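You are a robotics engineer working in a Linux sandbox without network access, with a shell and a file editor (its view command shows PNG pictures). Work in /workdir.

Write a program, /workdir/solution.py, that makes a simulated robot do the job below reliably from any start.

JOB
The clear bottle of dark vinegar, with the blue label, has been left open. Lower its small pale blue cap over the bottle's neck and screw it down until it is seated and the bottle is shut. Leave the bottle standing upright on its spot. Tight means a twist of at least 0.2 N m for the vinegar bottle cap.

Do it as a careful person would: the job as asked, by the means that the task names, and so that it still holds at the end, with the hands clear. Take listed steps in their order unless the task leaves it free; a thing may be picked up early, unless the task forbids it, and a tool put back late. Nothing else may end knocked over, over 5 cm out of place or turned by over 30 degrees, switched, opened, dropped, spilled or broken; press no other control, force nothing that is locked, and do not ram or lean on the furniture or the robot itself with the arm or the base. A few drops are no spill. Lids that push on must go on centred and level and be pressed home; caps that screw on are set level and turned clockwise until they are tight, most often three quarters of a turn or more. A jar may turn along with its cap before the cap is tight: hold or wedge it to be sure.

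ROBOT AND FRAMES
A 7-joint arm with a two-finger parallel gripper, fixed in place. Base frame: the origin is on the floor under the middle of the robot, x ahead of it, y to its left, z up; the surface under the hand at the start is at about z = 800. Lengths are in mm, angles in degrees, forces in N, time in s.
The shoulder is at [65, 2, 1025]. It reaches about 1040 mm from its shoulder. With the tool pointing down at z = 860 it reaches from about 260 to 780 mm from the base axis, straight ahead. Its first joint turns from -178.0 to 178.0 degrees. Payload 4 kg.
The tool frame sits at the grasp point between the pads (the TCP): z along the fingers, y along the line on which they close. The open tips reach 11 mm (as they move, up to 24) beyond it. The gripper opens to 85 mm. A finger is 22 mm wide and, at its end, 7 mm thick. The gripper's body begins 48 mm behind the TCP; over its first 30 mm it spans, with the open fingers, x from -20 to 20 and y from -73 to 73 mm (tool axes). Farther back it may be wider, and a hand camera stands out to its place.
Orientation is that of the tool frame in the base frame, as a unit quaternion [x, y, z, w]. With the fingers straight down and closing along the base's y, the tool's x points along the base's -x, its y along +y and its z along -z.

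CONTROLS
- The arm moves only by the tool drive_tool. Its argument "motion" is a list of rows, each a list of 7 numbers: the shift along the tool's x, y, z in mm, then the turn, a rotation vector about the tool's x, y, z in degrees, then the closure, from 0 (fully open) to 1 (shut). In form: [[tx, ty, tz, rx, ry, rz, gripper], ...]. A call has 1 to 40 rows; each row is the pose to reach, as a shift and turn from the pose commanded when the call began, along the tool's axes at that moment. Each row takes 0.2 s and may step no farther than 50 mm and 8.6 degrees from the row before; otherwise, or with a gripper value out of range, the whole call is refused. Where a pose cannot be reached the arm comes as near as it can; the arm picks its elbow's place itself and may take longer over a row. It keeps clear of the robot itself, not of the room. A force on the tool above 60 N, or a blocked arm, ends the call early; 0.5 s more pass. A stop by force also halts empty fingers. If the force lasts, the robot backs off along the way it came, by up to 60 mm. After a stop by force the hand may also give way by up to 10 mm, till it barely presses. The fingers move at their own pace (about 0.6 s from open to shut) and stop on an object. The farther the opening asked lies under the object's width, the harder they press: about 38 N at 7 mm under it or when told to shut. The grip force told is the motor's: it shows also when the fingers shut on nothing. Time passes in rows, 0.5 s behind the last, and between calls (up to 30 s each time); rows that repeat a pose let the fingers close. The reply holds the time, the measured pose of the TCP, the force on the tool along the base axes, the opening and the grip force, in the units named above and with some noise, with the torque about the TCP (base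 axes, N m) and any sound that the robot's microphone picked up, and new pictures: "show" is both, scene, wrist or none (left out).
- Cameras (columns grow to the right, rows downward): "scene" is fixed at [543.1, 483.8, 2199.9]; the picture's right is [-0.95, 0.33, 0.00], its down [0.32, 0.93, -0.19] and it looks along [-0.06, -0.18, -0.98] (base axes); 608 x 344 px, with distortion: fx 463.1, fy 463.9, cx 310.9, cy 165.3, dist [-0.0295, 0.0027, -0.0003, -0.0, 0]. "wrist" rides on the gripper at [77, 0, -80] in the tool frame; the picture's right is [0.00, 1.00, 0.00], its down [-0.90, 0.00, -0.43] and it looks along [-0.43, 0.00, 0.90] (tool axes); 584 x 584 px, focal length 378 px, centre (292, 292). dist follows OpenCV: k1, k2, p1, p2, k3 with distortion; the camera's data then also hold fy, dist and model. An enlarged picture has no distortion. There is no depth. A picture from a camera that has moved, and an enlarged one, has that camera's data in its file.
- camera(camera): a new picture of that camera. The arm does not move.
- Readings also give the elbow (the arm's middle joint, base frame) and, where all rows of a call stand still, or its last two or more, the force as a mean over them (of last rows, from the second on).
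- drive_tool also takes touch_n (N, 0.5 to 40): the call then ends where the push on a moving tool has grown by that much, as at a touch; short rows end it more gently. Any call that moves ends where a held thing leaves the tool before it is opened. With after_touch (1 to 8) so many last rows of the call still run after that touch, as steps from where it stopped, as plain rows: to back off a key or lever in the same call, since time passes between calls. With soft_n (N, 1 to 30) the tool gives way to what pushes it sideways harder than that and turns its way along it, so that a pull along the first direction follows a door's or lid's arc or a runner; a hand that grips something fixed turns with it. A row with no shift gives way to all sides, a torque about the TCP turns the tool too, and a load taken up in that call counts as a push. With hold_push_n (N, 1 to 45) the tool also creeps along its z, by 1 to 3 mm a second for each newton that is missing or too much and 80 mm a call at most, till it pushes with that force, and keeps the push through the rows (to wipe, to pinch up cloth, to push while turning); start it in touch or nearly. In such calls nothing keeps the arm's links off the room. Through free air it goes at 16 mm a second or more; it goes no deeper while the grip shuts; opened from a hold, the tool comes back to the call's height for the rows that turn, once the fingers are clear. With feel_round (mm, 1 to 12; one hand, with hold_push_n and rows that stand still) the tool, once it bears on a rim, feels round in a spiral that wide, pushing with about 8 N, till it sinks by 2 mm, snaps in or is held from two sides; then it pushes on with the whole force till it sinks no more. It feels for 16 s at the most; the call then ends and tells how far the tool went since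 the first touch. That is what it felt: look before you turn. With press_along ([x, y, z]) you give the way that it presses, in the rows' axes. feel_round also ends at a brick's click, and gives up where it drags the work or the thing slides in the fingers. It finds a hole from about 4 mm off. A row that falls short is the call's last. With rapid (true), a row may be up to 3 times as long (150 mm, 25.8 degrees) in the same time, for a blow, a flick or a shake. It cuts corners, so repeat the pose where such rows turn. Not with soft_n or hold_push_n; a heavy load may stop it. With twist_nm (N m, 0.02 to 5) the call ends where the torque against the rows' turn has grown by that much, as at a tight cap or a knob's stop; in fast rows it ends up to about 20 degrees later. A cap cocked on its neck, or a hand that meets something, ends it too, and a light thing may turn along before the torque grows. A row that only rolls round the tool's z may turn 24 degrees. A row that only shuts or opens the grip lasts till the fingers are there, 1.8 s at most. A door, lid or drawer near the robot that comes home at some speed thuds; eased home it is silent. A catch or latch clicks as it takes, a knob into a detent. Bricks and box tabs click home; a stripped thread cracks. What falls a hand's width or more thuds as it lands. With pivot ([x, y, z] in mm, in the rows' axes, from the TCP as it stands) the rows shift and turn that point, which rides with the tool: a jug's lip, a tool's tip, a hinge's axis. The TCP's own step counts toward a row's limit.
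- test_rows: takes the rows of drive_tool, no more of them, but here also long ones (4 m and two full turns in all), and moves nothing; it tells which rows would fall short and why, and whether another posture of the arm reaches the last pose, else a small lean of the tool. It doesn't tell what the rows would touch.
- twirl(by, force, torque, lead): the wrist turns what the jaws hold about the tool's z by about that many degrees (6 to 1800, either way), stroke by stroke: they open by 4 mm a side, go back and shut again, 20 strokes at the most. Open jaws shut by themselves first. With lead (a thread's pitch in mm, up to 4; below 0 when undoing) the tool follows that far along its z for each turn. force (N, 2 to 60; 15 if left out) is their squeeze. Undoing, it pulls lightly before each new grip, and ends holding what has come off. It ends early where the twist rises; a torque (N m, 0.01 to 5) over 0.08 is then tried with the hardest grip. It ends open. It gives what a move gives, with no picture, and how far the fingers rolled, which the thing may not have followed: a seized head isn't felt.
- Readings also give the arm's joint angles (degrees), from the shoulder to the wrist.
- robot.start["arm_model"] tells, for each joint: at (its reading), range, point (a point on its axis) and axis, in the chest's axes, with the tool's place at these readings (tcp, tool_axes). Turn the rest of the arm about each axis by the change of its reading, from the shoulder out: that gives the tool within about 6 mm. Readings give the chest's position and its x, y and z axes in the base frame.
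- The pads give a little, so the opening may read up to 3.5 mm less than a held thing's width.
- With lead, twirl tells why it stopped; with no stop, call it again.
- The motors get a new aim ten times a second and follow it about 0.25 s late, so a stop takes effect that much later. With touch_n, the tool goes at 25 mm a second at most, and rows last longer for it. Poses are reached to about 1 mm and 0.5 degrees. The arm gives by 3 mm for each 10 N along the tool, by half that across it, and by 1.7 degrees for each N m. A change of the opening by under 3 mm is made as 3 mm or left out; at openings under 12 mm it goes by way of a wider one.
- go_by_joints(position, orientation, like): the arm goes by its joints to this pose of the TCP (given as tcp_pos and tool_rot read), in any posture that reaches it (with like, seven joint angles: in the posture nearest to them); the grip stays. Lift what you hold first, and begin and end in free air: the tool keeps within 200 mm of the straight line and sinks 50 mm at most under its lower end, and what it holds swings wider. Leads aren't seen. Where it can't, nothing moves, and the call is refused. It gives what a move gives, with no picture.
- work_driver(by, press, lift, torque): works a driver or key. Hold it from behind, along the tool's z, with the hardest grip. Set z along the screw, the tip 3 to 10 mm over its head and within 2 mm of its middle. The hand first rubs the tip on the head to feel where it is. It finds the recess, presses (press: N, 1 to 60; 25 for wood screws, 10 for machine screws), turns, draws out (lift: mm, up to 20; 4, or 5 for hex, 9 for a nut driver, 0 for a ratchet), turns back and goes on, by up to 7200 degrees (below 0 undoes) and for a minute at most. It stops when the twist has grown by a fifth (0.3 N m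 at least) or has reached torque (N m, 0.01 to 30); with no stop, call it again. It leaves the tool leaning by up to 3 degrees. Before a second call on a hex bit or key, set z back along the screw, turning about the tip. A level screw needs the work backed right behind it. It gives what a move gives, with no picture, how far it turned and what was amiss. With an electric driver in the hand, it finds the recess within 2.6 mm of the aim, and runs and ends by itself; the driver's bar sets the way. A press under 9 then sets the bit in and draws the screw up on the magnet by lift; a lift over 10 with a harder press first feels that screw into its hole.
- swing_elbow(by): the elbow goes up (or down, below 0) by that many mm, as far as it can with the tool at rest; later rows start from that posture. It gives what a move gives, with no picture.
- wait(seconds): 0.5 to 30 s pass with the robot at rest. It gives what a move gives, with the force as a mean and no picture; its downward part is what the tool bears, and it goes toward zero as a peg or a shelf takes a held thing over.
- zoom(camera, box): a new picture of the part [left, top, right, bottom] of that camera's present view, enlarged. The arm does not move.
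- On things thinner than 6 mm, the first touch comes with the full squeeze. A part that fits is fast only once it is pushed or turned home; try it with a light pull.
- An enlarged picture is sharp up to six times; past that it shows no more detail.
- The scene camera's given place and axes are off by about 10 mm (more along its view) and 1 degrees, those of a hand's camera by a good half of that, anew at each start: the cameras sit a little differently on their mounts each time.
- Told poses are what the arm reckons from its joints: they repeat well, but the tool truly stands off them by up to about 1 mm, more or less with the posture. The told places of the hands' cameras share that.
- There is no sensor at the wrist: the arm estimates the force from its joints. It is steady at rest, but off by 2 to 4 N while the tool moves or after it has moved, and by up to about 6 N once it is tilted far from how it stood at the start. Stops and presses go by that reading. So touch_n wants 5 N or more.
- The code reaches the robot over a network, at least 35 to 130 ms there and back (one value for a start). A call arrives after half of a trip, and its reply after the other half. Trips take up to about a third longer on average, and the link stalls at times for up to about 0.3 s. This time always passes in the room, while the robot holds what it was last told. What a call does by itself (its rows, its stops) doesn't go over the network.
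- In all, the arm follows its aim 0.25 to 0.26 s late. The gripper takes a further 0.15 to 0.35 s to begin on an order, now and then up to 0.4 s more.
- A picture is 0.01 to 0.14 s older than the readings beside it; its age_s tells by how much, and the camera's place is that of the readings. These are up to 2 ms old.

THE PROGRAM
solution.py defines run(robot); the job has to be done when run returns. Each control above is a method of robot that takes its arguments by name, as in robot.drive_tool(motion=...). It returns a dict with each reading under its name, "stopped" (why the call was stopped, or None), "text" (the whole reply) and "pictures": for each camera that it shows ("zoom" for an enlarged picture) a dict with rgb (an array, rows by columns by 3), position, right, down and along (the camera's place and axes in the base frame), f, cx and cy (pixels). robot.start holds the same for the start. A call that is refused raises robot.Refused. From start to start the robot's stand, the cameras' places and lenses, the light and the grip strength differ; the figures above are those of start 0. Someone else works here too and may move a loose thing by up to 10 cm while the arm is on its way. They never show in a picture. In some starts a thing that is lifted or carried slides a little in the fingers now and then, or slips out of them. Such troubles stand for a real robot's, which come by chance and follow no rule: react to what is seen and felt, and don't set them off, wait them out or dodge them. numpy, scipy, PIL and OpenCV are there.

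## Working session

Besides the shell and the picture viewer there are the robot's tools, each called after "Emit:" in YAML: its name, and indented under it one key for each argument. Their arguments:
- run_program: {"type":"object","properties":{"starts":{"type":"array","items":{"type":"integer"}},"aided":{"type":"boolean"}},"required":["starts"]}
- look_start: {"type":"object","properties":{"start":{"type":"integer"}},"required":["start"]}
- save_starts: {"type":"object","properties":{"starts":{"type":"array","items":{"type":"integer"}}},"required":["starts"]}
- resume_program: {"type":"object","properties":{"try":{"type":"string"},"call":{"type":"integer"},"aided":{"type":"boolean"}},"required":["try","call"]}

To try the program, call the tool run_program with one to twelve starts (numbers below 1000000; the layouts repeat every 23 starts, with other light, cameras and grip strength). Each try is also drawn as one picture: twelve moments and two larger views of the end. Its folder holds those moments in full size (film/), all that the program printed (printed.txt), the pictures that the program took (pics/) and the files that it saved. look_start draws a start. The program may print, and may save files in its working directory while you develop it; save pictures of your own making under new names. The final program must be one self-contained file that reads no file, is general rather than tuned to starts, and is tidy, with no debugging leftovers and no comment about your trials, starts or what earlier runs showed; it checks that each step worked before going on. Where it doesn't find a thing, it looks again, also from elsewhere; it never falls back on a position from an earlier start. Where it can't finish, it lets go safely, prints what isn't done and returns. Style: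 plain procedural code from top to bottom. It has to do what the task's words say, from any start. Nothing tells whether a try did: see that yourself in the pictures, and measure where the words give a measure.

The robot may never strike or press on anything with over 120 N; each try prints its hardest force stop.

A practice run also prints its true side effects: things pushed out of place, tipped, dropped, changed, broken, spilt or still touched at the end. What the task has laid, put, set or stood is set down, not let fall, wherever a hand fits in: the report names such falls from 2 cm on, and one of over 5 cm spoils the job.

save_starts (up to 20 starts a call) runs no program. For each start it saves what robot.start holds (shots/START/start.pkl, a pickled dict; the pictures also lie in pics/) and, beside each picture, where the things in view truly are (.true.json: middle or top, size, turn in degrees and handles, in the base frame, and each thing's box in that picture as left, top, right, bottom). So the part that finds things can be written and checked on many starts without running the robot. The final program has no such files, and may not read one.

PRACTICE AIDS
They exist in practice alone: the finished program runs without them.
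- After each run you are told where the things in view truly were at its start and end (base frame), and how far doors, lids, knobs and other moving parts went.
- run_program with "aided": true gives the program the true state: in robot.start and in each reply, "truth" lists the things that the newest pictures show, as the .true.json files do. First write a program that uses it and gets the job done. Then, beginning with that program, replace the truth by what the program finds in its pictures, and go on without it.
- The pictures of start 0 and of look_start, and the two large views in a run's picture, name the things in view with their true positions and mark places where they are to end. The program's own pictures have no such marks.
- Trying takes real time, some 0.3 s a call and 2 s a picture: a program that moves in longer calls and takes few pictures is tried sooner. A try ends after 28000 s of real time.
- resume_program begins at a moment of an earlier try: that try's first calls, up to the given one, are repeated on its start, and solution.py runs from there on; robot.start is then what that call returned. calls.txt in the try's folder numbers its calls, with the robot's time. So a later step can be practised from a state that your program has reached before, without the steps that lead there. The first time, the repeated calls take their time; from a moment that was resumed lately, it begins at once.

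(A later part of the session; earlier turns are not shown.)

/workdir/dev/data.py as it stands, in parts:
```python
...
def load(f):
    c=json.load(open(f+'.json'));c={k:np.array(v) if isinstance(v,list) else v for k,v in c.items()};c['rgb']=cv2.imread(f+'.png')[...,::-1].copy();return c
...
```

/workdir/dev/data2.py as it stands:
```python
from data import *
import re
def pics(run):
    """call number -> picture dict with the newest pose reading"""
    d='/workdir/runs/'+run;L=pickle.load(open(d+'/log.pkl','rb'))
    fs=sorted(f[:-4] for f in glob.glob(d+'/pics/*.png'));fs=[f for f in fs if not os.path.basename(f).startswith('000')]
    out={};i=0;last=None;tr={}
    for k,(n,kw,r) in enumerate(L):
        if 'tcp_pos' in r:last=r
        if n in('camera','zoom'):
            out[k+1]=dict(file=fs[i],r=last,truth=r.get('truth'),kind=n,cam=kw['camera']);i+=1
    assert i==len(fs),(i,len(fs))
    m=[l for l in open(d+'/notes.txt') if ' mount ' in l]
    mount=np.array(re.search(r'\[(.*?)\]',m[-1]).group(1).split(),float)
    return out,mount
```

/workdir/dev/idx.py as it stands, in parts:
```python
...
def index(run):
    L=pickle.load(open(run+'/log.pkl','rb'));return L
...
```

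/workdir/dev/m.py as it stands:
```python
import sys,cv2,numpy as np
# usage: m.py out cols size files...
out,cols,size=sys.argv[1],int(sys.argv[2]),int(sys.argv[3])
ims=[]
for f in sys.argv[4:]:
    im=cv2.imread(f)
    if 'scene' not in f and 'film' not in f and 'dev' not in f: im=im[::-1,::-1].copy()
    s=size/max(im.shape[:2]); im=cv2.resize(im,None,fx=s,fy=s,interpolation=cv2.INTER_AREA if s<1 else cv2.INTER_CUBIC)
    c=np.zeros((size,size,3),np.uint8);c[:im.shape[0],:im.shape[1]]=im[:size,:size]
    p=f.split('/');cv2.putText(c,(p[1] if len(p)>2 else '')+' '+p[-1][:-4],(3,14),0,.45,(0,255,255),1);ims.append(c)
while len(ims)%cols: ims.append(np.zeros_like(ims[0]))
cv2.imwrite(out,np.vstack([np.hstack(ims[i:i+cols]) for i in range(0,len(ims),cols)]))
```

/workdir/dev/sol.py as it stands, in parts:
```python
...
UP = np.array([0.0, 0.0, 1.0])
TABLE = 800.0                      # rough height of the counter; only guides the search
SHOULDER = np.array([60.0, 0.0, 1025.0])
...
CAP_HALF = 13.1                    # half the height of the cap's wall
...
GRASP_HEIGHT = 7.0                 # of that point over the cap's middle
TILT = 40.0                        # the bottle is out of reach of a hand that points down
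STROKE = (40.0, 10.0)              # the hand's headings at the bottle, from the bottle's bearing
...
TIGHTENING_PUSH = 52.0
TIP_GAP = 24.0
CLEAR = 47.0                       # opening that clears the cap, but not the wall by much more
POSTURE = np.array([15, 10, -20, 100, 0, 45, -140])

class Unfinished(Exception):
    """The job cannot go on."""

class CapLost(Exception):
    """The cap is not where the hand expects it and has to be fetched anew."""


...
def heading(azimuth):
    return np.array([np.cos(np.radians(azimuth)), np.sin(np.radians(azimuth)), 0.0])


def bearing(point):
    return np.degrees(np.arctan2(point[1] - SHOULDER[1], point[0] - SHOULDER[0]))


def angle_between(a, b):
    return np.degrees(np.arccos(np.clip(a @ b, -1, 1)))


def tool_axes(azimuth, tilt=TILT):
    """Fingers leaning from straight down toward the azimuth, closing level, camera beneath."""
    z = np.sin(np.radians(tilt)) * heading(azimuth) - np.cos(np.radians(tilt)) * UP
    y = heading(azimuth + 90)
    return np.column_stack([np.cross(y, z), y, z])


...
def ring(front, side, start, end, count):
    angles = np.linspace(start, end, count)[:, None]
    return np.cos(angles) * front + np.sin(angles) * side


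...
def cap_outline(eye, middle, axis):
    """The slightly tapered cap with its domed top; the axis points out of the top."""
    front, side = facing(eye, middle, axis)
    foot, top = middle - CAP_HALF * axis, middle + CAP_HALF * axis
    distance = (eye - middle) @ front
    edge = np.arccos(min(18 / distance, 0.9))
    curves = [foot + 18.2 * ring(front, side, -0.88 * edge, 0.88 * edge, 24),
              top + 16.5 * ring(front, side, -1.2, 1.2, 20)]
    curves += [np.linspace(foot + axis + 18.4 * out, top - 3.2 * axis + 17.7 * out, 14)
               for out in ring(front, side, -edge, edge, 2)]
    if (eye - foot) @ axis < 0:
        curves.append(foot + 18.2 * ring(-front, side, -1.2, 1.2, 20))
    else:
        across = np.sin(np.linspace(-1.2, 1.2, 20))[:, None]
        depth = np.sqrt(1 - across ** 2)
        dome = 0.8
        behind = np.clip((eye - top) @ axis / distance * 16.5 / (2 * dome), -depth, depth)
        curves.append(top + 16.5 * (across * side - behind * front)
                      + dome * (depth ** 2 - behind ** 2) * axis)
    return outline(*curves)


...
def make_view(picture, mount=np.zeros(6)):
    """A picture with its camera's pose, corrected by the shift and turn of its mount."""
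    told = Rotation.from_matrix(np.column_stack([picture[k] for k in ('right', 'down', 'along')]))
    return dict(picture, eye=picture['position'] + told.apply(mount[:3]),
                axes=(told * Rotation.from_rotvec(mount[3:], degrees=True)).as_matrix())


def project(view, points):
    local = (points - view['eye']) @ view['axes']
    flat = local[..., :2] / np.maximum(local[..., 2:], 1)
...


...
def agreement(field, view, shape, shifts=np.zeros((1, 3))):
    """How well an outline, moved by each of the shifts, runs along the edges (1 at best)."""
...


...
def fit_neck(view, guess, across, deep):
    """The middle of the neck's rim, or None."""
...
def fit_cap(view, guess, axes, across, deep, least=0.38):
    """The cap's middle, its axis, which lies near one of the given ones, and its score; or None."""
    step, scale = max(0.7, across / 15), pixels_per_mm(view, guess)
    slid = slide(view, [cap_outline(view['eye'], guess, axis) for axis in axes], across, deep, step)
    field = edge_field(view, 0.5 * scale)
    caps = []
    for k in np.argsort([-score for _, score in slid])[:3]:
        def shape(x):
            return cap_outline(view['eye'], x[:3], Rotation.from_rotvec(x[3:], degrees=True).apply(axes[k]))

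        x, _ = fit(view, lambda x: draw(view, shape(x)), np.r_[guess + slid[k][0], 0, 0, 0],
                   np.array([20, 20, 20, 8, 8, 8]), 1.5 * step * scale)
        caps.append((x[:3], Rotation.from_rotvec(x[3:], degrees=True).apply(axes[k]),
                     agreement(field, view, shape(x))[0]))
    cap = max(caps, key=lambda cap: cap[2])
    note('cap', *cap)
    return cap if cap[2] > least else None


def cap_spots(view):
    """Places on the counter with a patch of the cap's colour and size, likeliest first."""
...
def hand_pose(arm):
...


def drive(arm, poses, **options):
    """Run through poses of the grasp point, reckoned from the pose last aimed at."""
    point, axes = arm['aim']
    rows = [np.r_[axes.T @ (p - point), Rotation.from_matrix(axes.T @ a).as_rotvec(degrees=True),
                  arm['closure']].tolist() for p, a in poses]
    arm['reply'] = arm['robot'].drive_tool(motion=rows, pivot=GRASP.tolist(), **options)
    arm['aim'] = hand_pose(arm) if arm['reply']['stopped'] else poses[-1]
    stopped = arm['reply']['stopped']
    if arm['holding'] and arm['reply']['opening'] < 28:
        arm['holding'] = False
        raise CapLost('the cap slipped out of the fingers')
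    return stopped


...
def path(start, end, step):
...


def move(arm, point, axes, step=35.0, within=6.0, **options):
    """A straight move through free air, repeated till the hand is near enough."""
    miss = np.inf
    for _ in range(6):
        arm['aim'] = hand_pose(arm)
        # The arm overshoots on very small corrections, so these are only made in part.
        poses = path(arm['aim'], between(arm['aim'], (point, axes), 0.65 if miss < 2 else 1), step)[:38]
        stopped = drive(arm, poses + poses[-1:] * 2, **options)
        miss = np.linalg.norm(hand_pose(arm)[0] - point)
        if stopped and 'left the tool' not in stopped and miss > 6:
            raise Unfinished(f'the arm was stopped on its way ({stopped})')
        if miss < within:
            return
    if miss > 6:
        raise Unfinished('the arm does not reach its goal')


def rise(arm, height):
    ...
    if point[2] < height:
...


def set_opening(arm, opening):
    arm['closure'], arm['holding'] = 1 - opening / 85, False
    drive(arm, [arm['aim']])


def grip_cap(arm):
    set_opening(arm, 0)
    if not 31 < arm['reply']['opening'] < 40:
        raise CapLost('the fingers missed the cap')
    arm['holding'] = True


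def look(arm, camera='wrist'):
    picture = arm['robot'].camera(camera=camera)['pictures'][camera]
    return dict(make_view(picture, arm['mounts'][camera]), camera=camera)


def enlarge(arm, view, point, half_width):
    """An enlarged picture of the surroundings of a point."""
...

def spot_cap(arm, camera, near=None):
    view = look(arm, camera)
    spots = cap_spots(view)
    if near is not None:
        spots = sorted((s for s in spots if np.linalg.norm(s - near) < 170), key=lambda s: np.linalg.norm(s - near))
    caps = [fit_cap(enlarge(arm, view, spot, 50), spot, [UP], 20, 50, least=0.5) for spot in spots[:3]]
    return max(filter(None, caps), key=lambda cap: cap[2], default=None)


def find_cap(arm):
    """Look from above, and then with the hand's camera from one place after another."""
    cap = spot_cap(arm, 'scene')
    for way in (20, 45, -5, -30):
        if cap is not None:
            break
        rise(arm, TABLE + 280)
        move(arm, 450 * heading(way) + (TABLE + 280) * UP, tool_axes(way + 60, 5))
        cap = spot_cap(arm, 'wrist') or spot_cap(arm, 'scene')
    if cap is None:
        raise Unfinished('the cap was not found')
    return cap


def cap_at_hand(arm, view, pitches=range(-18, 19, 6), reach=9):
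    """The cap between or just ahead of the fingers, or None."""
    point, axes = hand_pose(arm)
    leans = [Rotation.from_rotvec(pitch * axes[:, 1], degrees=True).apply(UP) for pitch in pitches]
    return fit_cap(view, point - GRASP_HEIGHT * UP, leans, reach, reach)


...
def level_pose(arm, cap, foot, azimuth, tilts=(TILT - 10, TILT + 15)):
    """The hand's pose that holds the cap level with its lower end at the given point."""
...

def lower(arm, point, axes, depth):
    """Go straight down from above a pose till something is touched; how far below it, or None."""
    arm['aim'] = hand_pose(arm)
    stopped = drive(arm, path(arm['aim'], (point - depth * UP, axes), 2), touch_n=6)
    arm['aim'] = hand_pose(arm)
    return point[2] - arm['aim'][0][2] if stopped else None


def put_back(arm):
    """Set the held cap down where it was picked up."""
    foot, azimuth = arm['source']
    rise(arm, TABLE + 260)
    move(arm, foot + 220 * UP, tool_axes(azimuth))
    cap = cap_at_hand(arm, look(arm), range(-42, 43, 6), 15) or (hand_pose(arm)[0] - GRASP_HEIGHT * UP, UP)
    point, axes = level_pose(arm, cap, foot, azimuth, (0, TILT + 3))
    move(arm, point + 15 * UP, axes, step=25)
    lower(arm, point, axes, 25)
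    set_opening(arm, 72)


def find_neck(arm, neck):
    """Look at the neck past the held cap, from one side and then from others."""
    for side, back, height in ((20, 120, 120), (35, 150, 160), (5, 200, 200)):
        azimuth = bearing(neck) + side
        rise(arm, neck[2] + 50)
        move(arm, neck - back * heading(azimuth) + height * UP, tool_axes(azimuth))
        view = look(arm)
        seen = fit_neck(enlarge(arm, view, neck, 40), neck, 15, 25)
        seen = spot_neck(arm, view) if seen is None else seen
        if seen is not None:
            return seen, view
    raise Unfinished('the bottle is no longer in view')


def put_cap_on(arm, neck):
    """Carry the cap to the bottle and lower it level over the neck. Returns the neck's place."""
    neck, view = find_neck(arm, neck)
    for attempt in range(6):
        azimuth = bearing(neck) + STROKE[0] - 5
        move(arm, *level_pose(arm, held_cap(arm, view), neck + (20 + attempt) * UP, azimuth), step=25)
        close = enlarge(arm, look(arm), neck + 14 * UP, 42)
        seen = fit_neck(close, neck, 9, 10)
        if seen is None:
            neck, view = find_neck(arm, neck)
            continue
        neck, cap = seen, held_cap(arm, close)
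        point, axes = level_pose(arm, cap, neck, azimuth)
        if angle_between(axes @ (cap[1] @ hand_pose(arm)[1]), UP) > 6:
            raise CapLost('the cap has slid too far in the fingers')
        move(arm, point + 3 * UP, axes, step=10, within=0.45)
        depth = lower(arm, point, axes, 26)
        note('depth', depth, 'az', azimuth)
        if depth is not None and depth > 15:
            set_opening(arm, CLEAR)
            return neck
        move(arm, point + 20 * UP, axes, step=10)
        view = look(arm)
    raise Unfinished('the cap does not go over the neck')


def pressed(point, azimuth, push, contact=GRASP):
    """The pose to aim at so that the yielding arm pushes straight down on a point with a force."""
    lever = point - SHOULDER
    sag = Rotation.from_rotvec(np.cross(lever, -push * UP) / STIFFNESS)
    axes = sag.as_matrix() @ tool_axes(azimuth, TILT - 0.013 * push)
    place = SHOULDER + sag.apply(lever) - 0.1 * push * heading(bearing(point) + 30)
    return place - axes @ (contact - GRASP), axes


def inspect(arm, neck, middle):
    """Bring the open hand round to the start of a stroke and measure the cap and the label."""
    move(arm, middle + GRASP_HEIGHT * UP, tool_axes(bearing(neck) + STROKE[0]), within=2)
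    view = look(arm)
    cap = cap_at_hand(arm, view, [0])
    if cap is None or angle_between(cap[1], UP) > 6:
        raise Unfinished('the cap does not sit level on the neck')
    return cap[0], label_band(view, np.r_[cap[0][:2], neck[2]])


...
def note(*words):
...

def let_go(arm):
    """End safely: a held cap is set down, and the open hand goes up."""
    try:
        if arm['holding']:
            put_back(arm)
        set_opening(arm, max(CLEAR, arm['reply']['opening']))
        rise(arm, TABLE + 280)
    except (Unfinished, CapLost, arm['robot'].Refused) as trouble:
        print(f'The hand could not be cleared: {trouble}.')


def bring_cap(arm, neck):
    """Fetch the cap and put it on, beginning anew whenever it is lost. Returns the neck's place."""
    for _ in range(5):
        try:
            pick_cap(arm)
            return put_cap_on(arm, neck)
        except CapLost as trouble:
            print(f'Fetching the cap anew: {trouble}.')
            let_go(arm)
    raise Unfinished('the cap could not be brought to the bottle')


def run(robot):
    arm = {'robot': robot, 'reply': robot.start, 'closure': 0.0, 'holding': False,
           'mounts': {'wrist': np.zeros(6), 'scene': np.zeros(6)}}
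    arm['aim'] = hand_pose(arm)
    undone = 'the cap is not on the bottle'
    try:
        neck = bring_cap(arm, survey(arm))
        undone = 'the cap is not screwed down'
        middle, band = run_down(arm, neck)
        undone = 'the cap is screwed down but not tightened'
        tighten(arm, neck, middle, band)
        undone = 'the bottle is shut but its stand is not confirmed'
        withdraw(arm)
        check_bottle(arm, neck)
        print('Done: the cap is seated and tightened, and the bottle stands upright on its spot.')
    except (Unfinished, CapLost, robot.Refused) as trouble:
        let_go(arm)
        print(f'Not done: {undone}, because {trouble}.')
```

```bash
cd /workdir && cp dev/sol.py dev/sol_v1.py && python3 - <<'E'
s=open('dev/sol.py').read()
def rep(a,b,n=1):
    global s
    assert s.count(a)==n,(a,s.count(a))
    s=s.replace(a,b)
def block(a,b,new):
    global s
    i=s.index(a);j=s.index(b,i)
    s=s[:i]+new+s[j:]
rep("""CLEAR = 47.0                       # opening that clears the cap, but not the wall by much more
""","""WIDE = 60.0                        # opening for picking the cap up
CLEAR = 47.0                       # opening that frees the cap and keeps the fingers off the wall
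""")
rep("""TIP_GAP = 24.0
""","""TIP_GAP = 24.0                     # opening that sets both tips on the cap's top
""")
rep('''class CapLost(Exception):
    """The cap is not where the hand expects it and has to be fetched anew."""
''','''class Blocked(Unfinished):
    """The hand does not get to where it is sent."""


class CapLost(Unfinished):
    """The cap is not where the hand expects it and has to be fetched anew."""
''')
rep('''def bearing(point):
    return np.degrees(np.arctan2(point[1] - SHOULDER[1], point[0] - SHOULDER[0]))
''','''def azimuth_of(direction):
    return np.degrees(np.arctan2(direction[1], direction[0]))


def bearing(point):
    return azimuth_of(point - SHOULDER)
''')
rep('''def tool_axes(azimuth''','''def turned(directions, rotation):
    return Rotation.from_rotvec(rotation, degrees=True).as_matrix() @ directions


def tool_axes(azimuth''')
rep('''        curves.append(foot + 18.2 * ring(-front, side, -1.2, 1.2, 20))
''','''        curves.append(foot + 18.2 * ring(-front, side, -1.1, 1.1, 8))
        curves.append(foot + 14.3 * ring(front, side, -np.pi, 0.83 * np.pi, 12))
''')
rep('''"""The slightly tapered cap with its domed top; the axis points out of the top."""''','''"""The slightly tapered cap with its bore or its domed top; the axis points out of the top."""''')
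rep("cap_outline(view['eye'], x[:3], Rotation.from_rotvec(x[3:], degrees=True).apply(axes[k]))","cap_outline(view['eye'], x[:3], turned(axes[k], x[3:]))")
rep("""        caps.append((x[:3], Rotation.from_rotvec(x[3:], degrees=True).apply(axes[k]),
                     agreement(field, view, shape(x))[0]))""","""        caps.append((x[:3], turned(axes[k], x[3:]), agreement(field, view, shape(x))[0]))""")
rep("np.argsort([-score for _, score in slid])[:3]","np.argsort([-score for _, score in slid])[:3 + len(axes) // 10]")
rep("arm['reply']['opening'] < 28","arm['reply']['opening'] < 20")
rep("raise Unfinished(f'the arm was stopped","raise Blocked(f'the arm was stopped")
rep("raise Unfinished('the arm does not reach","raise Blocked('the arm does not reach")
rep('''def set_opening(arm, opening):
    arm['closure'], arm['holding'] = 1 - opening / 85, False''','''def hop(arm, point, axes):
    """Go to a pose over the things on the counter, turning the way that the last joint allows."""
    here, now = hand_pose(arm)
    far = np.linalg.norm((point - here)[:2]) > 60
    height = max(point[2], here[2] - 60, TABLE + 200 * far)
    rise(arm, height)
    rolls = [(azimuth_of(a[:, 1]) - bearing(p) - 70) % 360 - 20 for p, a in ((here, now), (point, axes))]
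    if abs(rolls[0] - rolls[1]) > 140:
        halfway = np.r_[(here + point)[:2] / 2, height]
        move(arm, halfway, tool_axes(bearing(halfway) + np.mean(rolls), 0))
    if height > point[2] + 10:
        move(arm, np.r_[point[:2], height], axes)
    move(arm, point, axes, step=25)


def set_opening(arm, opening):
    arm['closure'], arm['holding'] = max(1 - opening / 85, 0.0), False''')
block("def grip_cap","def look",'''def grip_cap(arm):
    set_opening(arm, 0)
    if not 22 < arm['reply']['opening'] < 40:
        raise CapLost('the fingers missed the cap')
    arm['holding'] = True


''')
block("def spot_cap","def find_cap",'''def spot_cap(arm, camera, near=None):
    """The cap, whichever way up it is, or None."""
    view = look(arm, camera)
    spots = cap_spots(view)
    if near is not None:
        spots = [near] + [spot for spot in spots if 15 < np.linalg.norm((spot - near)[:2]) < 170]
    axes = [UP, -UP] + [turned(UP, lean * heading(way)) for lean in (45, 90, 135) for way in range(0, 360, 30)]
    caps = []
    for spot in spots[:3]:
        cap = fit_cap(enlarge(arm, view, spot, 55), spot, axes, 24, 50, least=0.55)
        if cap is not None and cap[2] > 0.7:
            return cap
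        caps.append(cap)
    return max(filter(None, caps), key=lambda cap: cap[2], default=None)


''')
block("def cap_at_hand","def lower",'''def cap_near(view, cap, pivot, pitches, reach):
    """The cap close to where it is expected, perhaps turned about the pivot; or None."""
    return fit_cap(view, cap[0], [turned(cap[1], pitch * pivot) for pitch in pitches], reach, reach)


def held_cap(arm, view):
    """The cap in the fingers, also where it has slid in them."""
    point, axes = hand_pose(arm)
    expected = point + axes @ arm['held'][0], axes @ arm['held'][1]
    cap = (cap_near(view, expected, axes[:, 1], range(-18, 19, 6), 9)
           or cap_near(look(arm), expected, axes[:, 1], range(-90, 91, 6), 15))
    if cap is None:
        raise CapLost('the cap cannot be made out in the fingers')
    note_grip(arm, cap)


def note_grip(arm, cap):
    """Keep the cap's middle and axis as they lie in the hand."""
    point, axes = hand_pose(arm)
    arm['held'] = (cap[0] - point) @ axes, cap[1] @ axes


def upright_tilt(arm):
    """The hand's tilt at which the held cap stands upright."""
    axis = arm['held'][1]
    return np.degrees(np.arctan2(-axis[0], -axis[2]))


# ---------------------------------------------------------------- the steps

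def grasp_pose(arm, cap, blocked):
    """The hand's pose for taking the cap, another one for each time that its way was blocked.

    A cap that has fallen is taken from above, to be set down on the clear spot where it first
    stood. There the hand leans over, so that it can turn the cap upright by quarter turns.
    """
    middle, axis = cap[:2]
    source, usual = arm['source'] or (middle, bearing(middle) + 70)
    standing = abs(axis[2]) > 0.93
    azimuth = usual + (0, -50, 50)[blocked % 3] if standing else azimuth_of(axis)
    if np.linalg.norm((middle - source)[:2]) < 45 and (standing or angle_between(axis, heading(usual)) < 30):
        return (middle + GRASP_HEIGHT * (UP if standing else axis),
                tool_axes(azimuth, TILT if axis[2] > 0.93 else TILT - 90))
    lean = np.clip((np.linalg.norm(middle[:2]) - 680) / 4, 0, 30)
    axes = tool_axes(azimuth if standing else azimuth + 90 * (blocked % 2), 0)
    return middle + 3 * UP, turned(axes, lean * heading(bearing(middle) - 90))


def pick_cap(arm, cap, blocked):
    """Close in on the cap, looking again at each stage, and lift it."""
    set_opening(arm, WIDE)
    back = 190
    for _ in range(10):
        point, axes = grasp_pose(arm, cap, blocked)
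        if back == 190:
            hop(arm, point - back * axes[:, 2], axes)
            seen = spot_cap(arm, 'wrist', cap[0])
        else:
            move(arm, point - back * axes[:, 2], axes, step=12, within=3, touch_n=12)
            seen = fit_cap(enlarge(arm, look(arm), cap[0], 36), cap[0], [cap[1], -cap[1]], 10, 10)
        if seen is None and back == 190:
            raise CapLost('the cap is no longer where it was seen')
        goal = grasp_pose(arm, seen or cap, blocked)
        if seen is None or np.linalg.norm(goal[0] - point) > 45 or np.trace(goal[1].T @ axes) < 2.85:
            back = 190
        elif back == 0:
            break
        else:
            back = 50 if back == 190 else 0
        cap = seen or cap
    else:
        raise CapLost('the cap does not keep still')
    if np.linalg.norm(goal[0] - hand_pose(arm)[0]) > 1.2:
        move(arm, *goal, within=1.0)
    grip_cap(arm)
    note_grip(arm, seen)
    arm['source'] = arm['source'] or (seen[0], azimuth_of(axes[:, 1]) - 90)
    note('picked az', azimuth_of(axes[:, 1]) - 90, arm['reply']['gripper_force'], 'tilt', upright_tilt(arm))
    move(arm, goal[0] + 60 * UP, axes, step=20)


''')
block("def put_back","def find_neck",'''def put_back(arm):
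    """Set the held cap down where it first stood, upright or as near to it as the grip allows."""
    middle, azimuth = arm['source']
    offset, axis = arm['held']
    if abs(axis[1]) > 0.7:
        axes = tool_axes(azimuth + 90, 0)
    else:
        axes = tool_axes(azimuth, min((upright_tilt(arm) + 33) % 90 - 33, TILT + 3))
    point = middle - axes @ offset
    hop(arm, point + 60 * UP, axes)
    lower(arm, point, axes, 25)
    set_opening(arm, WIDE)
    return middle, axes @ axis


''')
block("def put_cap_on","def pressed",'''def level_pose(arm, foot, azimuth):
    """The hand's pose that holds the cap level with its lower end at the given point."""
    offset, axis = arm['held']
    axes = tool_axes(azimuth, np.clip(upright_tilt(arm), TILT - 10, TILT + 15))
    if angle_between(axes @ axis, UP) > 6:
        raise CapLost('the cap has slid too far in the fingers')
    return foot - axes @ (offset - CAP_HALF * axis), axes


def put_cap_on(arm, neck):
    """Carry the cap to the bottle and lower it level over the neck. Returns the neck's place."""
    neck, view = find_neck(arm, neck)
    for attempt in range(6):
        azimuth = bearing(neck) + STROKE[0] - 5
        held_cap(arm, view)
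        move(arm, *level_pose(arm, neck + (20 + attempt) * UP, azimuth), step=25)
        close = enlarge(arm, look(arm), neck + 14 * UP, 42)
        seen = fit_neck(close, neck, 9, 10)
        if seen is None:
            neck, view = find_neck(arm, neck)
            continue
        neck = seen
        held_cap(arm, close)
        point, axes = level_pose(arm, neck, azimuth)
        move(arm, point + 3 * UP, axes, step=10, within=0.45)
        depth = lower(arm, point, axes, 36)
        note('depth', depth, 'az', azimuth)
        if depth is not None and depth > 15:
            set_opening(arm, CLEAR)
            return neck
        move(arm, point + 20 * UP, axes, step=10)
        view = look(arm)
    raise Unfinished('the cap does not go over the neck')


''')
rep("    cap = cap_at_hand(arm, view, [0])\n","    cap = fit_cap(view, middle, [UP], 9, 9)\n")
block("def let_go","def run(",'''def let_go(arm):
    """End safely: a held cap is set down, and the open hand goes up."""
    try:
        if arm['holding']:
            put_back(arm)
    except CapLost:
        print('The cap is no longer in the fingers.')
    set_opening(arm, max(CLEAR, arm['reply']['opening']))
    rise(arm, TABLE + 280)


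def bring_cap(arm, neck):
    """Fetch the cap and put it on, beginning anew whenever it is lost. Returns the neck's place."""
    cap, blocked = None, 0
    for _ in range(14):
        try:
            pick_cap(arm, cap or find_cap(arm), blocked)
            blocked = 0
            held_cap(arm, look(arm))
            if abs(upright_tilt(arm) - TILT) < 14 and abs(arm['held'][1][1]) < 0.7:
                return put_cap_on(arm, neck)
            cap = put_back(arm)
        except (CapLost, Blocked) as trouble:
            print(f'Fetching the cap anew: {trouble}.')
            cap, blocked = None, blocked + isinstance(trouble, Blocked)
            let_go(arm)
    raise Unfinished('the cap could not be brought to the bottle')


''')
rep("'holding': False,\n","'holding': False, 'source': None,\n")
rep('''    except (Unfinished, CapLost, robot.Refused) as trouble:
        let_go(arm)
        print(f'Not done: {undone}, because {trouble}.')''','''    except (Unfinished, robot.Refused) as trouble:
        print(f'Not done: {undone}, because {trouble}.')
        try:
            let_go(arm)
        except (Unfinished, robot.Refused) as trouble:
            print(f'The hand could not be cleared, because {trouble}.')''')
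rep('''        raise Unfinished('the cap was not found')
    return cap
''','''        raise Unfinished('the cap was not found')
    return np.r_[cap[0][:2], TABLE + 30], cap[1]
''')
open('dev/sol.py','w').write(s)
E
cat > dev/t13.py <<'E'
# offline: attitude recognition on all enlarged pictures taken before a grip
import sys;sys.path.insert(0,'dev')
from data2 import *
import sol,time;sol.note=lambda *a:None
from sol import *
AX=[UP, -UP] + [turned(UP, lean * heading(way)) for lean in (45, 90, 135) for way in range(0, 360, 30)]
for run in sys.argv[1:]:
    P,mount=pics(run)
    for k,p in P.items():
        if p['kind']!='zoom' or k>40 or k<6: continue
        t=[x for x in p['truth'] or [] if x['name']=='vinegar bottle cap']
        if not t or t[0]['centre'][2]>850: continue
        c=np.array(t[0]['centre']);v=make_view(load(p['file']),mount if p['cam']=='wrist' else np.zeros(6))
        px=project(v,c)
        if not (60<px[0]<v['rgb'].shape[1]-60 and 40<px[1]<v['rgb'].shape[0]-40): 
            r=fit_cap(v,v['eye']+v['axes']@np.r_[(np.array(v['rgb'].shape[1::-1])/2-[v['cx'],v['cy']])/v['f'],1]*1370,AX,24,50,0) if p['cam']=='scene' else None
            if r: print(run,k,'other',round(r[2],2))
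            continue
        t0=time.time();r=fit_cap(v,c+[3,-3,0],AX,24,50,0);dt=time.time()-t0
        u=[fit_cap(v,c,[a],20 if p['cam']=='scene' else 9,10,0)[2] for a in (UP,-UP)]
        print(run,k,p['cam'],'tilt',t[0]['tilt'],np.round(r[0]-c),np.round(r[1],2),round(r[2],2),'up/down',np.round(u,2),'%.1fs'%dt)
E
OMP_NUM_THREADS=1 python3 dev/t13.py 024_start56 024_start50 024_start58 024_start45 024_start55
```

```text
024_start56 7 other 0.35
024_start56 8 scene tilt 0 [ 3.  3. 16.] [-0.   -0.01  1.  ] 0.83 up/down [0.83 0.7 ] 3.0s
024_start56 9 other 0.35
024_start56 13 wrist tilt 0 [-0. -1. -1.] [-0.  0.  1.] 0.87 up/down [0.87 0.53] 4.0s
024_start56 16 wrist tilt 0 [-1. -0. -1.] [-0.    0.01  1.  ] 0.83 up/down [0.83 0.47] 5.7s
024_start56 26 scene tilt 180 [3. 3. 4.] [ 0.01 -0.02 -1.  ] 0.91 up/down [0.82 0.91] 2.7s
024_start56 27 other 0.44
024_start56 28 other 0.4
024_start56 32 wrist tilt 180 [ 1. -2.  0.] [ 0.   -0.01 -1.  ] 0.89 up/down [0.73 0.89] 3.8s
024_start56 35 wrist tilt 180 [ 0. -1.  0.] [ 0.   -0.01 -1.  ] 0.84 up/down [0.66 0.85] 5.4s
024_start50 7 scene tilt 0 [-40.  21. 157.] [-0.04  0.1   0.99] 0.56 up/down [0.11 0.15] 2.8s
024_start50 8 other 0.36
024_start50 9 other 0.49
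024_start50 13 wrist tilt 0 [ 0. -1. -1.] [-0.  0.  1.] 0.86 up/down [0.86 0.53] 3.2s
024_start50 16 wrist tilt 0 [-0.  0. -0.] [0. 0. 1.] 0.83 up/down [0.83 0.5 ] 4.6s
024_start58 14 scene tilt 0 [  4. -11.  26.] [ 0.01 -0.01  1.  ] 0.85 up/down [0.85 0.66] 2.9s
024_start58 15 other 0.4
024_start58 19 wrist tilt 0 [ 1. -0. -0.] [-0.  0.  1.] 0.86 up/down [0.86 0.55] 3.2s
024_start58 22 wrist tilt 0 [ 1.  0. -0.] [-0.  0.  1.] 0.82 up/down [0.82 0.49] 5.0s
024_start45 8 other 0.39
024_start45 9 scene tilt 0 [ 5.  1. 35.] [-0.02 -0.01  1.  ] 0.67 up/down [0.67 0.69] 2.7s
024_start45 10 other 0.38
024_start45 14 wrist tilt 0 [-0.  0.  0.] [ 0. -0.  1.] 0.84 up/down [0.84 0.49] 5.4s
024_start45 17 wrist tilt 0 [-1.  1.  0.] [ 0. -0.  1.] 0.81 up/down [0.81 0.46] 6.8s
024_start55 8 scene tilt 0 [17.  0. 16.] [-0.01 -0.    1.  ] 0.78 up/down [0.78 0.53] 3.5s
024_start55 9 other 0.48
024_start55 13 wrist tilt 0 [ 0. -1. -1.] [0. 0. 1.] 0.86 up/down [0.86 0.52] 6.7s
024_start55 16 wrist tilt 0 [ 0. -0. -0.] [0.   0.01 1.  ] 0.82 up/down [0.82 0.47] 9.1s
```

```bash
cd /workdir && grep -E '^[0-9]+ cap' runs/024_start50/notes.txt | head -5; python3 - <<'E'
import sys;sys.path.insert(0,'dev')
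from data2 import *
import subprocess
fs=[]
for run,ks in (('024_start50',(6,7)),('024_start45',(7,9))):
    P,m=pics(run);fs+=[P[k]['file']+'.png' for k in ks]
subprocess.run(['python3','dev/m.py','dev/v.png','2','600']+fs)
E
```

```text
7 cap [369.9  186.69 873.89] [-0.01  0.03  1.  ] 0.86 c[382 212 831 y-45 t0] b[558 619 899 y-31 t0]
8 cap [529.95 576.87 900.68] [ 0.03 -0.05  1.  ] 0.28 c[382 212 831 y-45 t0] b[558 619 899 y-31 t0]
9 cap [  -5.95 -544.98  856.44] [-0.03 -0.12  0.99] 0.16 c[382 212 831 y-45 t0] b[558 619 899 y-31 t0]
13 cap [382.03 211.05 830.45] [-0.  0.  1.] 0.86 c[382 212 831 y-45 t0] b[558 619 899 y-31 t0]
16 cap [381.94 212.28 830.77] [0. 0. 1.] 0.83 c[382 212 831 y-45 t0] b[558 619 899 y-31 t0]
```

View /workdir/dev/v.png

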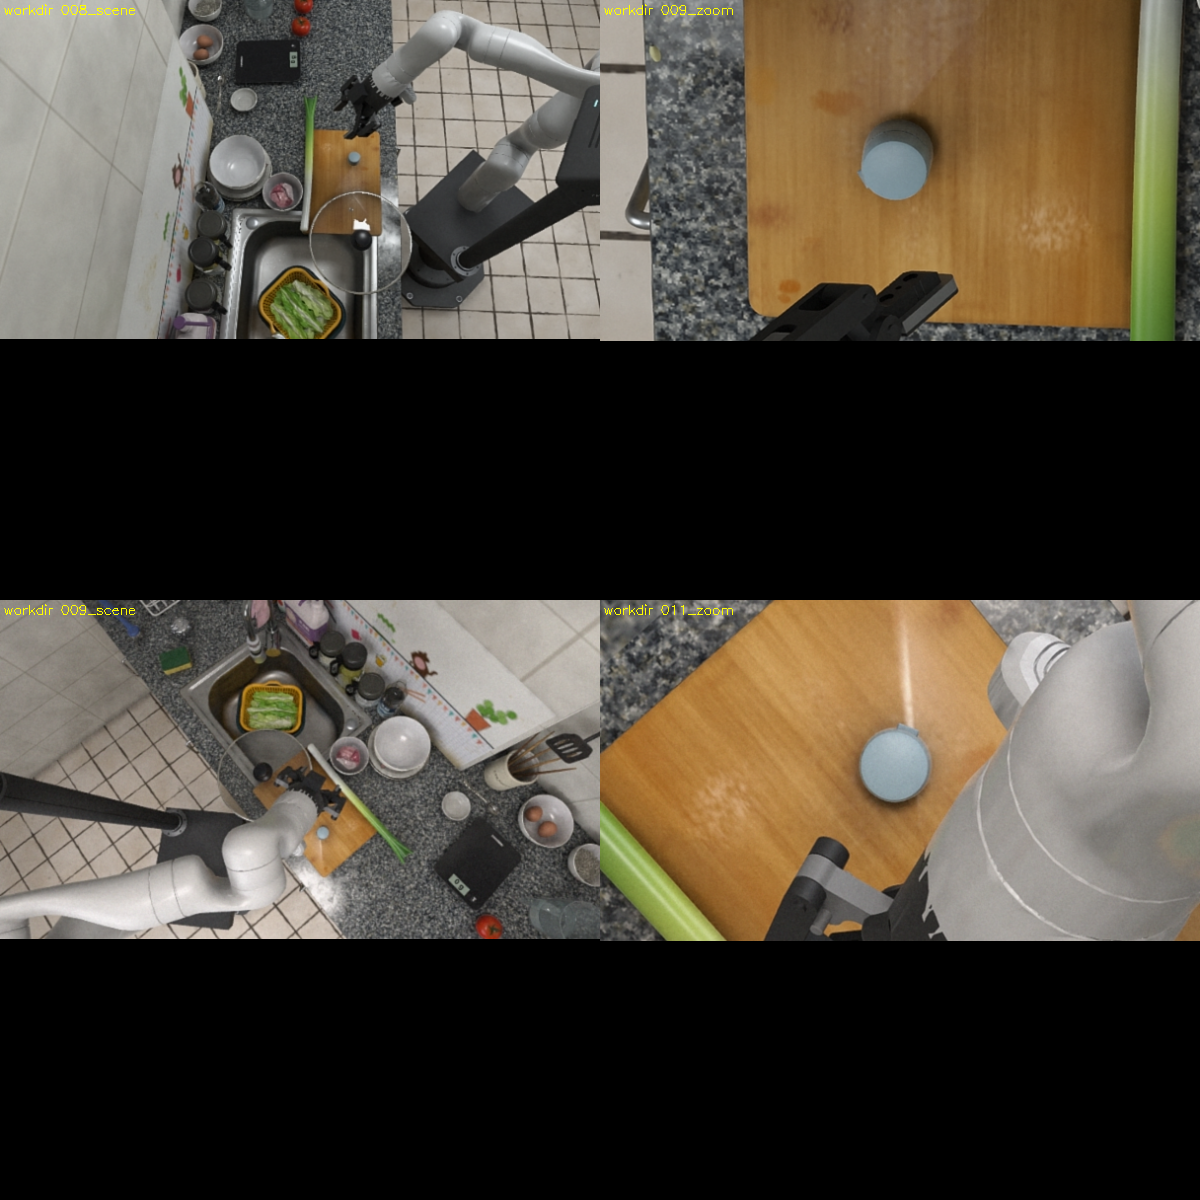

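```bash
cd /workdir && cat > dev/ed.py <<'E'
class Ed:
    def __init__(s,f='/workdir/dev/sol.py'): s.f=f;s.s=open(f).read()
    def rep(s,a,b,n=1):
        assert s.s.count(a)==n,(a,s.s.count(a)); s.s=s.s.replace(a,b)
    def block(s,a,b,new):
        i=s.s.index(a);j=s.s.index(b,i); s.s=s.s[:i]+new+s.s[j:]
    def save(s): open(s.f,'w').write(s.s)
E
python3 - <<'E'
import sys;sys.path.insert(0,'dev')
from ed import Ed
e=Ed()
e.block("def spot_cap","def cap_near",'''def spot_cap(arm, camera, near=None):
    """The cap, whichever way up it is, or None."""
    view = look(arm, camera)
    spots = list(cap_spots(view))
    if near is not None:
        spots = sorted(spots + [near], key=lambda spot: np.linalg.norm(spot - near) or 170)
    fallen = [turned(UP, lean * heading(way)) for lean in (45, 90, 135) for way in range(0, 360, 30)]
    closer, caps = [], []
    for axes in ([UP, -UP], fallen):
        for k, spot in enumerate(spots[:3]):
            if k == len(closer):
                closer.append(enlarge(arm, view, spot, 55))
            cap = fit_cap(closer[k], spot, axes, 24, 50, least=0.55)
            if cap is not None and cap[2] > 0.76:
                return cap
            caps.append(cap)
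    return max(filter(None, caps), key=lambda cap: cap[2], default=None)


def find_cap(arm):
    """The cap's rough place: from above, or with the hand's camera from one place after another."""
    cap = spot_cap(arm, 'scene')
    for way in (20, 45, -5, -30):
        if cap is not None:
            break
        hop(arm, 450 * heading(way) + (TABLE + 280) * UP, tool_axes(way + 60, 5))
        cap = spot_cap(arm, 'wrist') or spot_cap(arm, 'scene')
    if cap is None:
        raise Unfinished('the cap was not found')
    return np.r_[cap[0][:2], TABLE + 30], UP


''')
e.rep("""        spots = sorted(spots + [near], key=lambda spot: np.linalg.norm(spot - near) or 170)
""","""        spots = [spot for spot in spots if np.linalg.norm(spot - near) < 170][:2] + [near]
""")
e.save()
E
cat > dev/exp.py <<'E'

# practice fixture: let the cap fall once from the carry, then stop after placing
_find_neck=find_neck;_done=[]
def find_neck(arm, neck):
    if not _done:
        _done.append(1)
        g=np.random.default_rng(int(abs(arm['robot'].start['tcp_pos'][0]*1000+arm['robot'].start['tcp_pos'][1]*10)))
        p,a=hand_pose(arm)
        goal=p+g.uniform(0,1)*(neck-120*heading(bearing(neck)+20)-p)*[1,1,0]*REACH+g.uniform(0,110)*UP
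        if np.linalg.norm((goal-p)[:2])>60: goal[2]=max(goal[2],960)
        move(arm,goal,tool_axes(bearing(p)+g.uniform(30,130),g.uniform(-45,30)))
        set_opening(arm,60);arm['robot'].wait(seconds=2)
        note('DROP')
        raise CapLost('dropped for practice')
    return _find_neck(arm,neck)
REACH=.35
def run_down(arm, neck):
    middle, band = inspect(arm, neck, neck - 6 * UP)
    note('placed', middle - neck)
    raise Unfinished('dev')
_lg=let_go
def let_go(arm):
    if not _NOTES or ' placed ' not in _NOTES[-1]: _lg(arm)
E
cat > dev/sum3.py <<'E'
import sys,re,glob
for d in sorted(sum([glob.glob('/workdir/runs/'+a+'*') for a in sys.argv[1:]],[])):
    print(d[14:],open(d+'/printed.txt').read().replace('Fetching the cap anew: ','').replace('\n',' | ')[:420])
    for l in open(d+'/notes.txt'):
        if re.match(r'\d+ (DROP|picked|depth|placed|  !)',l) and 'changed by as much' not in l: print('    ',re.sub(r' b\[.*','',l.strip())[:110])
E
cat dev/sol.py dev/exp.py dev/wrap.py > solution.py; python3 -c "import solution"
```

```text
(no output)
```

Emit:
run_program:
  starts: [1,2,3,4]
  aided: true

```text
start 1: the program ran to its end; ended at 159 s after 59 calls; force stops 0; side effects: vinegar/cap tipped; vinegar/cap is still touched; picture: runs/025_start1/film.png
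truly, at the start (base frame, mm): vinegar bottle middle [558.0, 619.0, 899.0], turned -31.0 degrees; glass wok lid middle [189.0, 374.0, 839.0], turned -45.0 degrees
truly, at the end (base frame, mm): vinegar bottle middle [558.0, 619.0, 899.0], turned -31.0 degrees; vinegar bottle cap middle [381.0, 212.0, 893.0], turned -168.0 degrees; bamboo chopping board middle [359.0, 282.0, 809.0], turned -45.0 degrees; leek middle [477.0, 316.0, 829.0], turned -45.0 degrees; scrap of leek skin middle [259.0, 151.0, 801.0], turned -40.0 degrees; small rice bowl middle [443.0, 445.0, 828.0], turned -65.0 degrees; piece of raw pork middle [444.0, 448.0, 824.0]; glass wok lid middle [189.0, 374.0, 839.0], turned -45.0 degrees; large soup bowl middle [589.0, 484.0, 855.0], turned 105.0 degrees; white china plate middle [591.0, 486.0, 823.0], turned -41.0 degrees; white china plate middle [593.0, 488.0, 817.0], turned 55.0 degrees; steel plate middle [594.0, 489.0, 812.0], turned -45.0 degrees; dip dish middle [771.0, 325.0, 815.0], turned -45.0 degrees
truly, parts that move: salt jar lid turns from 0 (shut) to 85 (open) degrees: -0 at the start, -0 to -0 on the way, -0 at the end; kitchen scale tare button slides from 0 (shut) to 2 (open) mm: -0 at the start, -0 to -0 on the way, -0 at the end
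Fetching the cap anew: dropped for practice.
Not done: the cap is not on the bottle, because the rows must be a list of 1 to 40 entries.
The hand could not be cleared, because the rows must be a list of 1 to 40 entries.

start 2: the program ran to its end; ended at 146 s after 56 calls; force stops 0; side effects: vinegar/cap tipped; vinegar/cap is still touched; picture: runs/025_start2/film.png
truly, at the start (base frame, mm): vinegar bottle middle [593.0, 584.0, 899.0], turned -31.0 degrees; glass wok lid middle [225.0, 338.0, 839.0], turned -45.0 degrees; bamboo chopping board middle [395.0, 247.0, 809.0], turned -45.0 degrees; vinegar bottle cap middle [417.0, 177.0, 831.0], turned -45.0 degrees; scrap of leek skin middle [295.0, 116.0, 801.0], turned -40.0 degrees; small rice bowl middle [478.0, 409.0, 828.0], turned -65.0 degrees; piece of raw pork middle [480.0, 412.0, 824.0]; leek middle [513.0, 281.0, 829.0], turned -45.0 degrees
truly, at the end (base frame, mm): vinegar bottle middle [593.0, 584.0, 899.0], turned -31.0 degrees; vinegar bottle cap middle [416.0, 175.0, 893.0], turned 6.0 degrees; bamboo chopping board middle [395.0, 247.0, 809.0], turned -45.0 degrees; leek middle [513.0, 281.0, 829.0], turned -45.0 degrees; scrap of leek skin middle [295.0, 116.0, 801.0], turned -40.0 degrees; small rice bowl middle [478.0, 409.0, 828.0], turned -65.0 degrees; piece of raw pork middle [480.0, 412.0, 824.0]; glass wok lid middle [224.0, 338.0, 839.0], turned -45.0 degrees; large soup bowl middle [624.0, 449.0, 855.0], turned 105.0 degrees; white china plate middle [626.0, 451.0, 823.0], turned -41.0 degrees; white china plate middle [628.0, 452.0, 817.0], turned 55.0 degrees; steel plate middle [630.0, 454.0, 812.0], turned -45.0 degrees; dip dish middle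 [806.0, 290.0, 815.0], turned -45.0 degrees
truly, parts that move: salt jar lid turns from 0 (shut) to 85 (open) degrees: -0 at the start, -0 to -0 on the way, -0 at the end; oil jug lid turns from 0 (shut) to 85 (open) degrees: -0 at the start, -0 to -0 on the way, -0 at the end
Fetching the cap anew: dropped for practice.
Not done: the cap is not on the bottle, because the rows must be a list of 1 to 40 entries.
The hand could not be cleared, because the rows must be a list of 1 to 40 entries.

start 3: the program ran to its end; ended at 280 s after 99 calls; force stops 0; side effects: vinegar/cap tipped; picture: runs/025_start3/film.png
truly, at the start (base frame, mm): vinegar bottle middle [628.0, 549.0, 899.0], turned -31.0 degrees; glass wok lid middle [260.0, 303.0, 839.0], turned -45.0 degrees; pink dish rag middle [220.0, 731.0, 1063.0], its own corners [[208.0, 776.0, 990.0], [201.0, 721.0, 990.0], [219.0, 680.0, 1003.0], [239.0, 759.0, 989.0]], 21% lying open; lettuce leaf middle [246.0, 504.0, 714.0], turned -177.0 degrees
truly, at the end (base frame, mm): vinegar bottle middle [628.0, 549.0, 899.0], turned -31.0 degrees
truly, parts that move: oil jug lid turns from 0 (shut) to 85 (open) degrees: -0 at the start, -0 to -0 on the way, -0 at the end; salt jar lid turns from 0 (shut) to 85 (open) degrees: -0 at the start, -0 to -0 on the way, -0 at the end; sugar jar lid turns from 0 (shut) to 85 (open) degrees: -0 at the start, -0 to -0 on the way, -0 at the end; dish soap pump slides from 0 (shut) to 16 (open) mm: -0 at the start, -0 to -0 on the way, -0 at the end
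Fetching the cap anew: dropped for practice.
Fetching the cap anew: the cap is no longer where it was seen.
Fetching the cap anew: the cap is no longer where it was seen.
Not done: the cap is not on the bottle, because the cap was not found.

start 4: the program ran to its end; ended at 160 s after 55 calls; force stops 0; side effects: vinegar/cap tipped; vinegar/cap is still touched; picture: runs/025_start4/film.png
truly, at the start (base frame, mm): vinegar bottle middle [558.0, 619.0, 899.0], turned -31.0 degrees; vinegar bottle cap middle [382.0, 212.0, 831.0], turned -45.0 degrees; scrap of leek skin middle [259.0, 151.0, 801.0], turned -40.0 degrees; bamboo chopping board middle [359.0, 282.0, 809.0], turned -45.0 degrees; leek middle [477.0, 316.0, 829.0], turned -45.0 degrees; glass wok lid middle [189.0, 374.0, 839.0], turned -45.0 degrees
truly, at the end (base frame, mm): vinegar bottle middle [558.0, 619.0, 899.0], turned -31.0 degrees; vinegar bottle cap middle [383.0, 211.0, 893.0], turned 13.0 degrees; bamboo chopping board middle [359.0, 282.0, 809.0], turned -45.0 degrees; leek middle [477.0, 316.0, 829.0], turned -45.0 degrees; scrap of leek skin middle [259.0, 151.0, 801.0], turned -40.0 degrees; small rice bowl middle [443.0, 445.0, 828.0], turned -65.0 degrees; piece of raw pork middle [444.0, 448.0, 824.0]; glass wok lid middle [189.0, 374.0, 839.0], turned -45.0 degrees; large soup bowl middle [589.0, 484.0, 855.0], turned 105.0 degrees; white china plate middle [591.0, 486.0, 823.0], turned -41.0 degrees; white china plate middle [593.0, 488.0, 817.0], turned 55.0 degrees; steel plate middle [594.0, 489.0, 812.0], turned -45.0 degrees; dip dish middle [771.0, 325.0, 815.0], turned -45.0 degrees
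truly, parts that move: kitchen scale tare button slides from 0 (shut) to 2 (open) mm: -0 at the start, -0 to -0 on the way, -0 at the end; salt jar lid turns from 0 (shut) to 85 (open) degrees: -0 at the start, -0 to -0 on the way, -0 at the end
Fetching the cap anew: the cap slipped out of the fingers.
Not done: the cap is not on the bottle, because the rows must be a list of 1 to 40 entries.
The hand could not be cleared, because the rows must be a list of 1 to 40 entries.
```

```bash
cd /workdir && python3 dev/sum3.py 025; grep -v ' neck\| mount' runs/025_start3/notes.txt | sed 's/ b\[.*//' | tail -32 | cut -c1-110
```

```text
025_start1 dropped for practice. | Not done: the cap is not on the bottle, because the rows must be a list of 1 to 40 entries. | The hand could not be cleared, because the rows must be a list of 1 to 40 entries. | 
     19 picked az -256.59 20.9 tilt 38.77 c[382 212 832 y-45 t0]
     24 DROP c[428 221 835 y6 t89]
     51 picked az -84.6 20.7 tilt 88.66 c[427 220 836 y5 t89]
025_start2 dropped for practice. | Not done: the cap is not on the bottle, because the rows must be a list of 1 to 40 entries. | The hand could not be cleared, because the rows must be a list of 1 to 40 entries. | 
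     19 picked az -263.59 35.5 tilt 38.93 c[417 177 832 y-45 t0]
     24 DROP c[382 255 835 y-149 t90]
     46 picked az -58.74 35.6 tilt 89.63 c[382 255 835 y-148 t90]
025_start3 dropped for practice. | the cap is no longer where it was seen. | the cap is no longer where it was seen. | Not done: the cap is not on the bottle, because the cap was not found. | 
     19 picked az 89.91 35.9 tilt 38.83 c[453 142 832 y-45 t0]
     24 DROP c[390 283 850 y46 t78]
025_start4 the cap slipped out of the fingers. | Not done: the cap is not on the bottle, because the rows must be a list of 1 to 40 entries. | The hand could not be cleared, because the rows must be a list of 1 to 40 entries. | 
     18 picked az -256.67 38.0 tilt 39.23 c[382 212 832 y-45 t0]
     19   ! drive_tool stopped in row 6: the held thing left the tool; the commanded pose is now the measured one  
     46 picked az 26.36 38.1 tilt 88.64 c[306 122 818 y-64 t90]
69 cap [382.43 278.31 835.16] [0.12 0.03 0.99] 0.51 c[390 283 850 y46 t78]
70 cap [599.41 516.01 789.31] [-0.   -0.02 -1.  ] 0.53 c[390 283 850 y46 t78]
70 cap [372.16 268.86 782.87] [-0.1  -0.68  0.73] 0.51 c[390 283 850 y46 t78]
70 cap [594.94 515.75 803.92] [0.85 0.53 0.01] 0.43 c[390 283 850 y46 t78]
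73 cap [388.03 282.69 830.8 ] [-0.1  -0.05 -0.99] 0.36 c[390 283 850 y46 t78]
74 cap [596.65 508.68 875.28] [-0.05  0.07  1.  ] 0.2 c[390 283 850 y46 t78]
75 cap [631.33 609.25 789.45] [ 0.03 -0.07  1.  ] 0.27 c[390 283 850 y46 t78]
75 cap [393.2  277.36 857.8 ] [ 0.91 -0.41 -0.08] 0.51 c[390 283 850 y46 t78]
75 cap [618.61 567.73 817.81] [-0.91  0.42  0.03] 0.53 c[390 283 850 y46 t78]
75 cap [599.36 523.88 845.05] [-0.91  0.41  0.02] 0.54 c[390 283 850 y46 t78]
77 cap [389.77 288.15 867.59] [-0.09  0.02 -1.  ] 0.44 c[390 283 850 y46 t78]
78 cap [600.08 516.44 763.07] [-0.   -0.03 -1.  ] 0.54 c[390 283 850 y46 t78]
78 cap [375.96 272.35 800.37] [-0.09 -0.67  0.73] 0.51 c[390 283 850 y46 t78]
78 cap [594.62 515.22 816.71] [0.85 0.53 0.02] 0.45 c[390 283 850 y46 t78]
81 cap [387.81 278.37 871.9 ] [-0.05 -0.04  1.  ] 0.33 c[390 283 850 y46 t78]
81 cap [392.92 282.73 849.23] [ 0.94 -0.35  0.05] 0.44 c[390 283 850 y46 t78]
83 cap [383.79 279.92 843.19] [0.11 0.04 0.99] 0.5 c[390 283 850 y46 t78]
84 cap [600.5  516.57 751.43] [ 0.   -0.03 -1.  ] 0.52 c[390 283 850 y46 t78]
84 cap [373.62 270.21 789.64] [-0.11 -0.67  0.73] 0.52 c[390 283 850 y46 t78]
84 cap [594.65 515.22 815.21] [0.85 0.53 0.02] 0.44 c[390 283 850 y46 t78]
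88 cap [388.87 348.42 799.21] [0.02 0.01 1.  ] 0.29 c[390 283 850 y46 t78]
89 cap [591.25 582.06 787.52] [0.01 0.11 0.99] 0.24 c[390 283 850 y46 t78]
90 cap [617.08 565.34 843.91] [-0.01  0.09 -1.  ] 0.28 c[390 283 850 y46 t78]
90 cap [386.2  316.54 820.88] [ 0.    0.73 -0.68] 0.46 c[390 283 850 y46 t78]
90 cap [631.26 624.71 801.49] [-0.91  0.41 -0.04] 0.36 c[390 283 850 y46 t78]
90 cap [631.82 629.73 831.75] [-0.05 -0.78  0.63] 0.39 c[390 283 850 y46 t78]
92 cap [381.47 277.47 828.61] [0.13 0.03 0.99] 0.52 c[390 283 850 y46 t78]
93 cap [599.72 516.68 767.73] [-0.   -0.02 -1.  ] 0.55 c[390 283 850 y46 t78]
93 cap [374.07 270.59 791.72] [-0.11 -0.67  0.73] 0.52 c[390 283 850 y46 t78]
93 cap [594.66 515.26 814.56] [0.85 0.53 0.02] 0.45 c[390 283 850 y46 t78]
98 cap [381.59 277.93 830.33] [0.11 0.02 0.99] 0.52
98 cap [355.99 256.39 705.77] [0.28 0.76 0.59] 0.51
```

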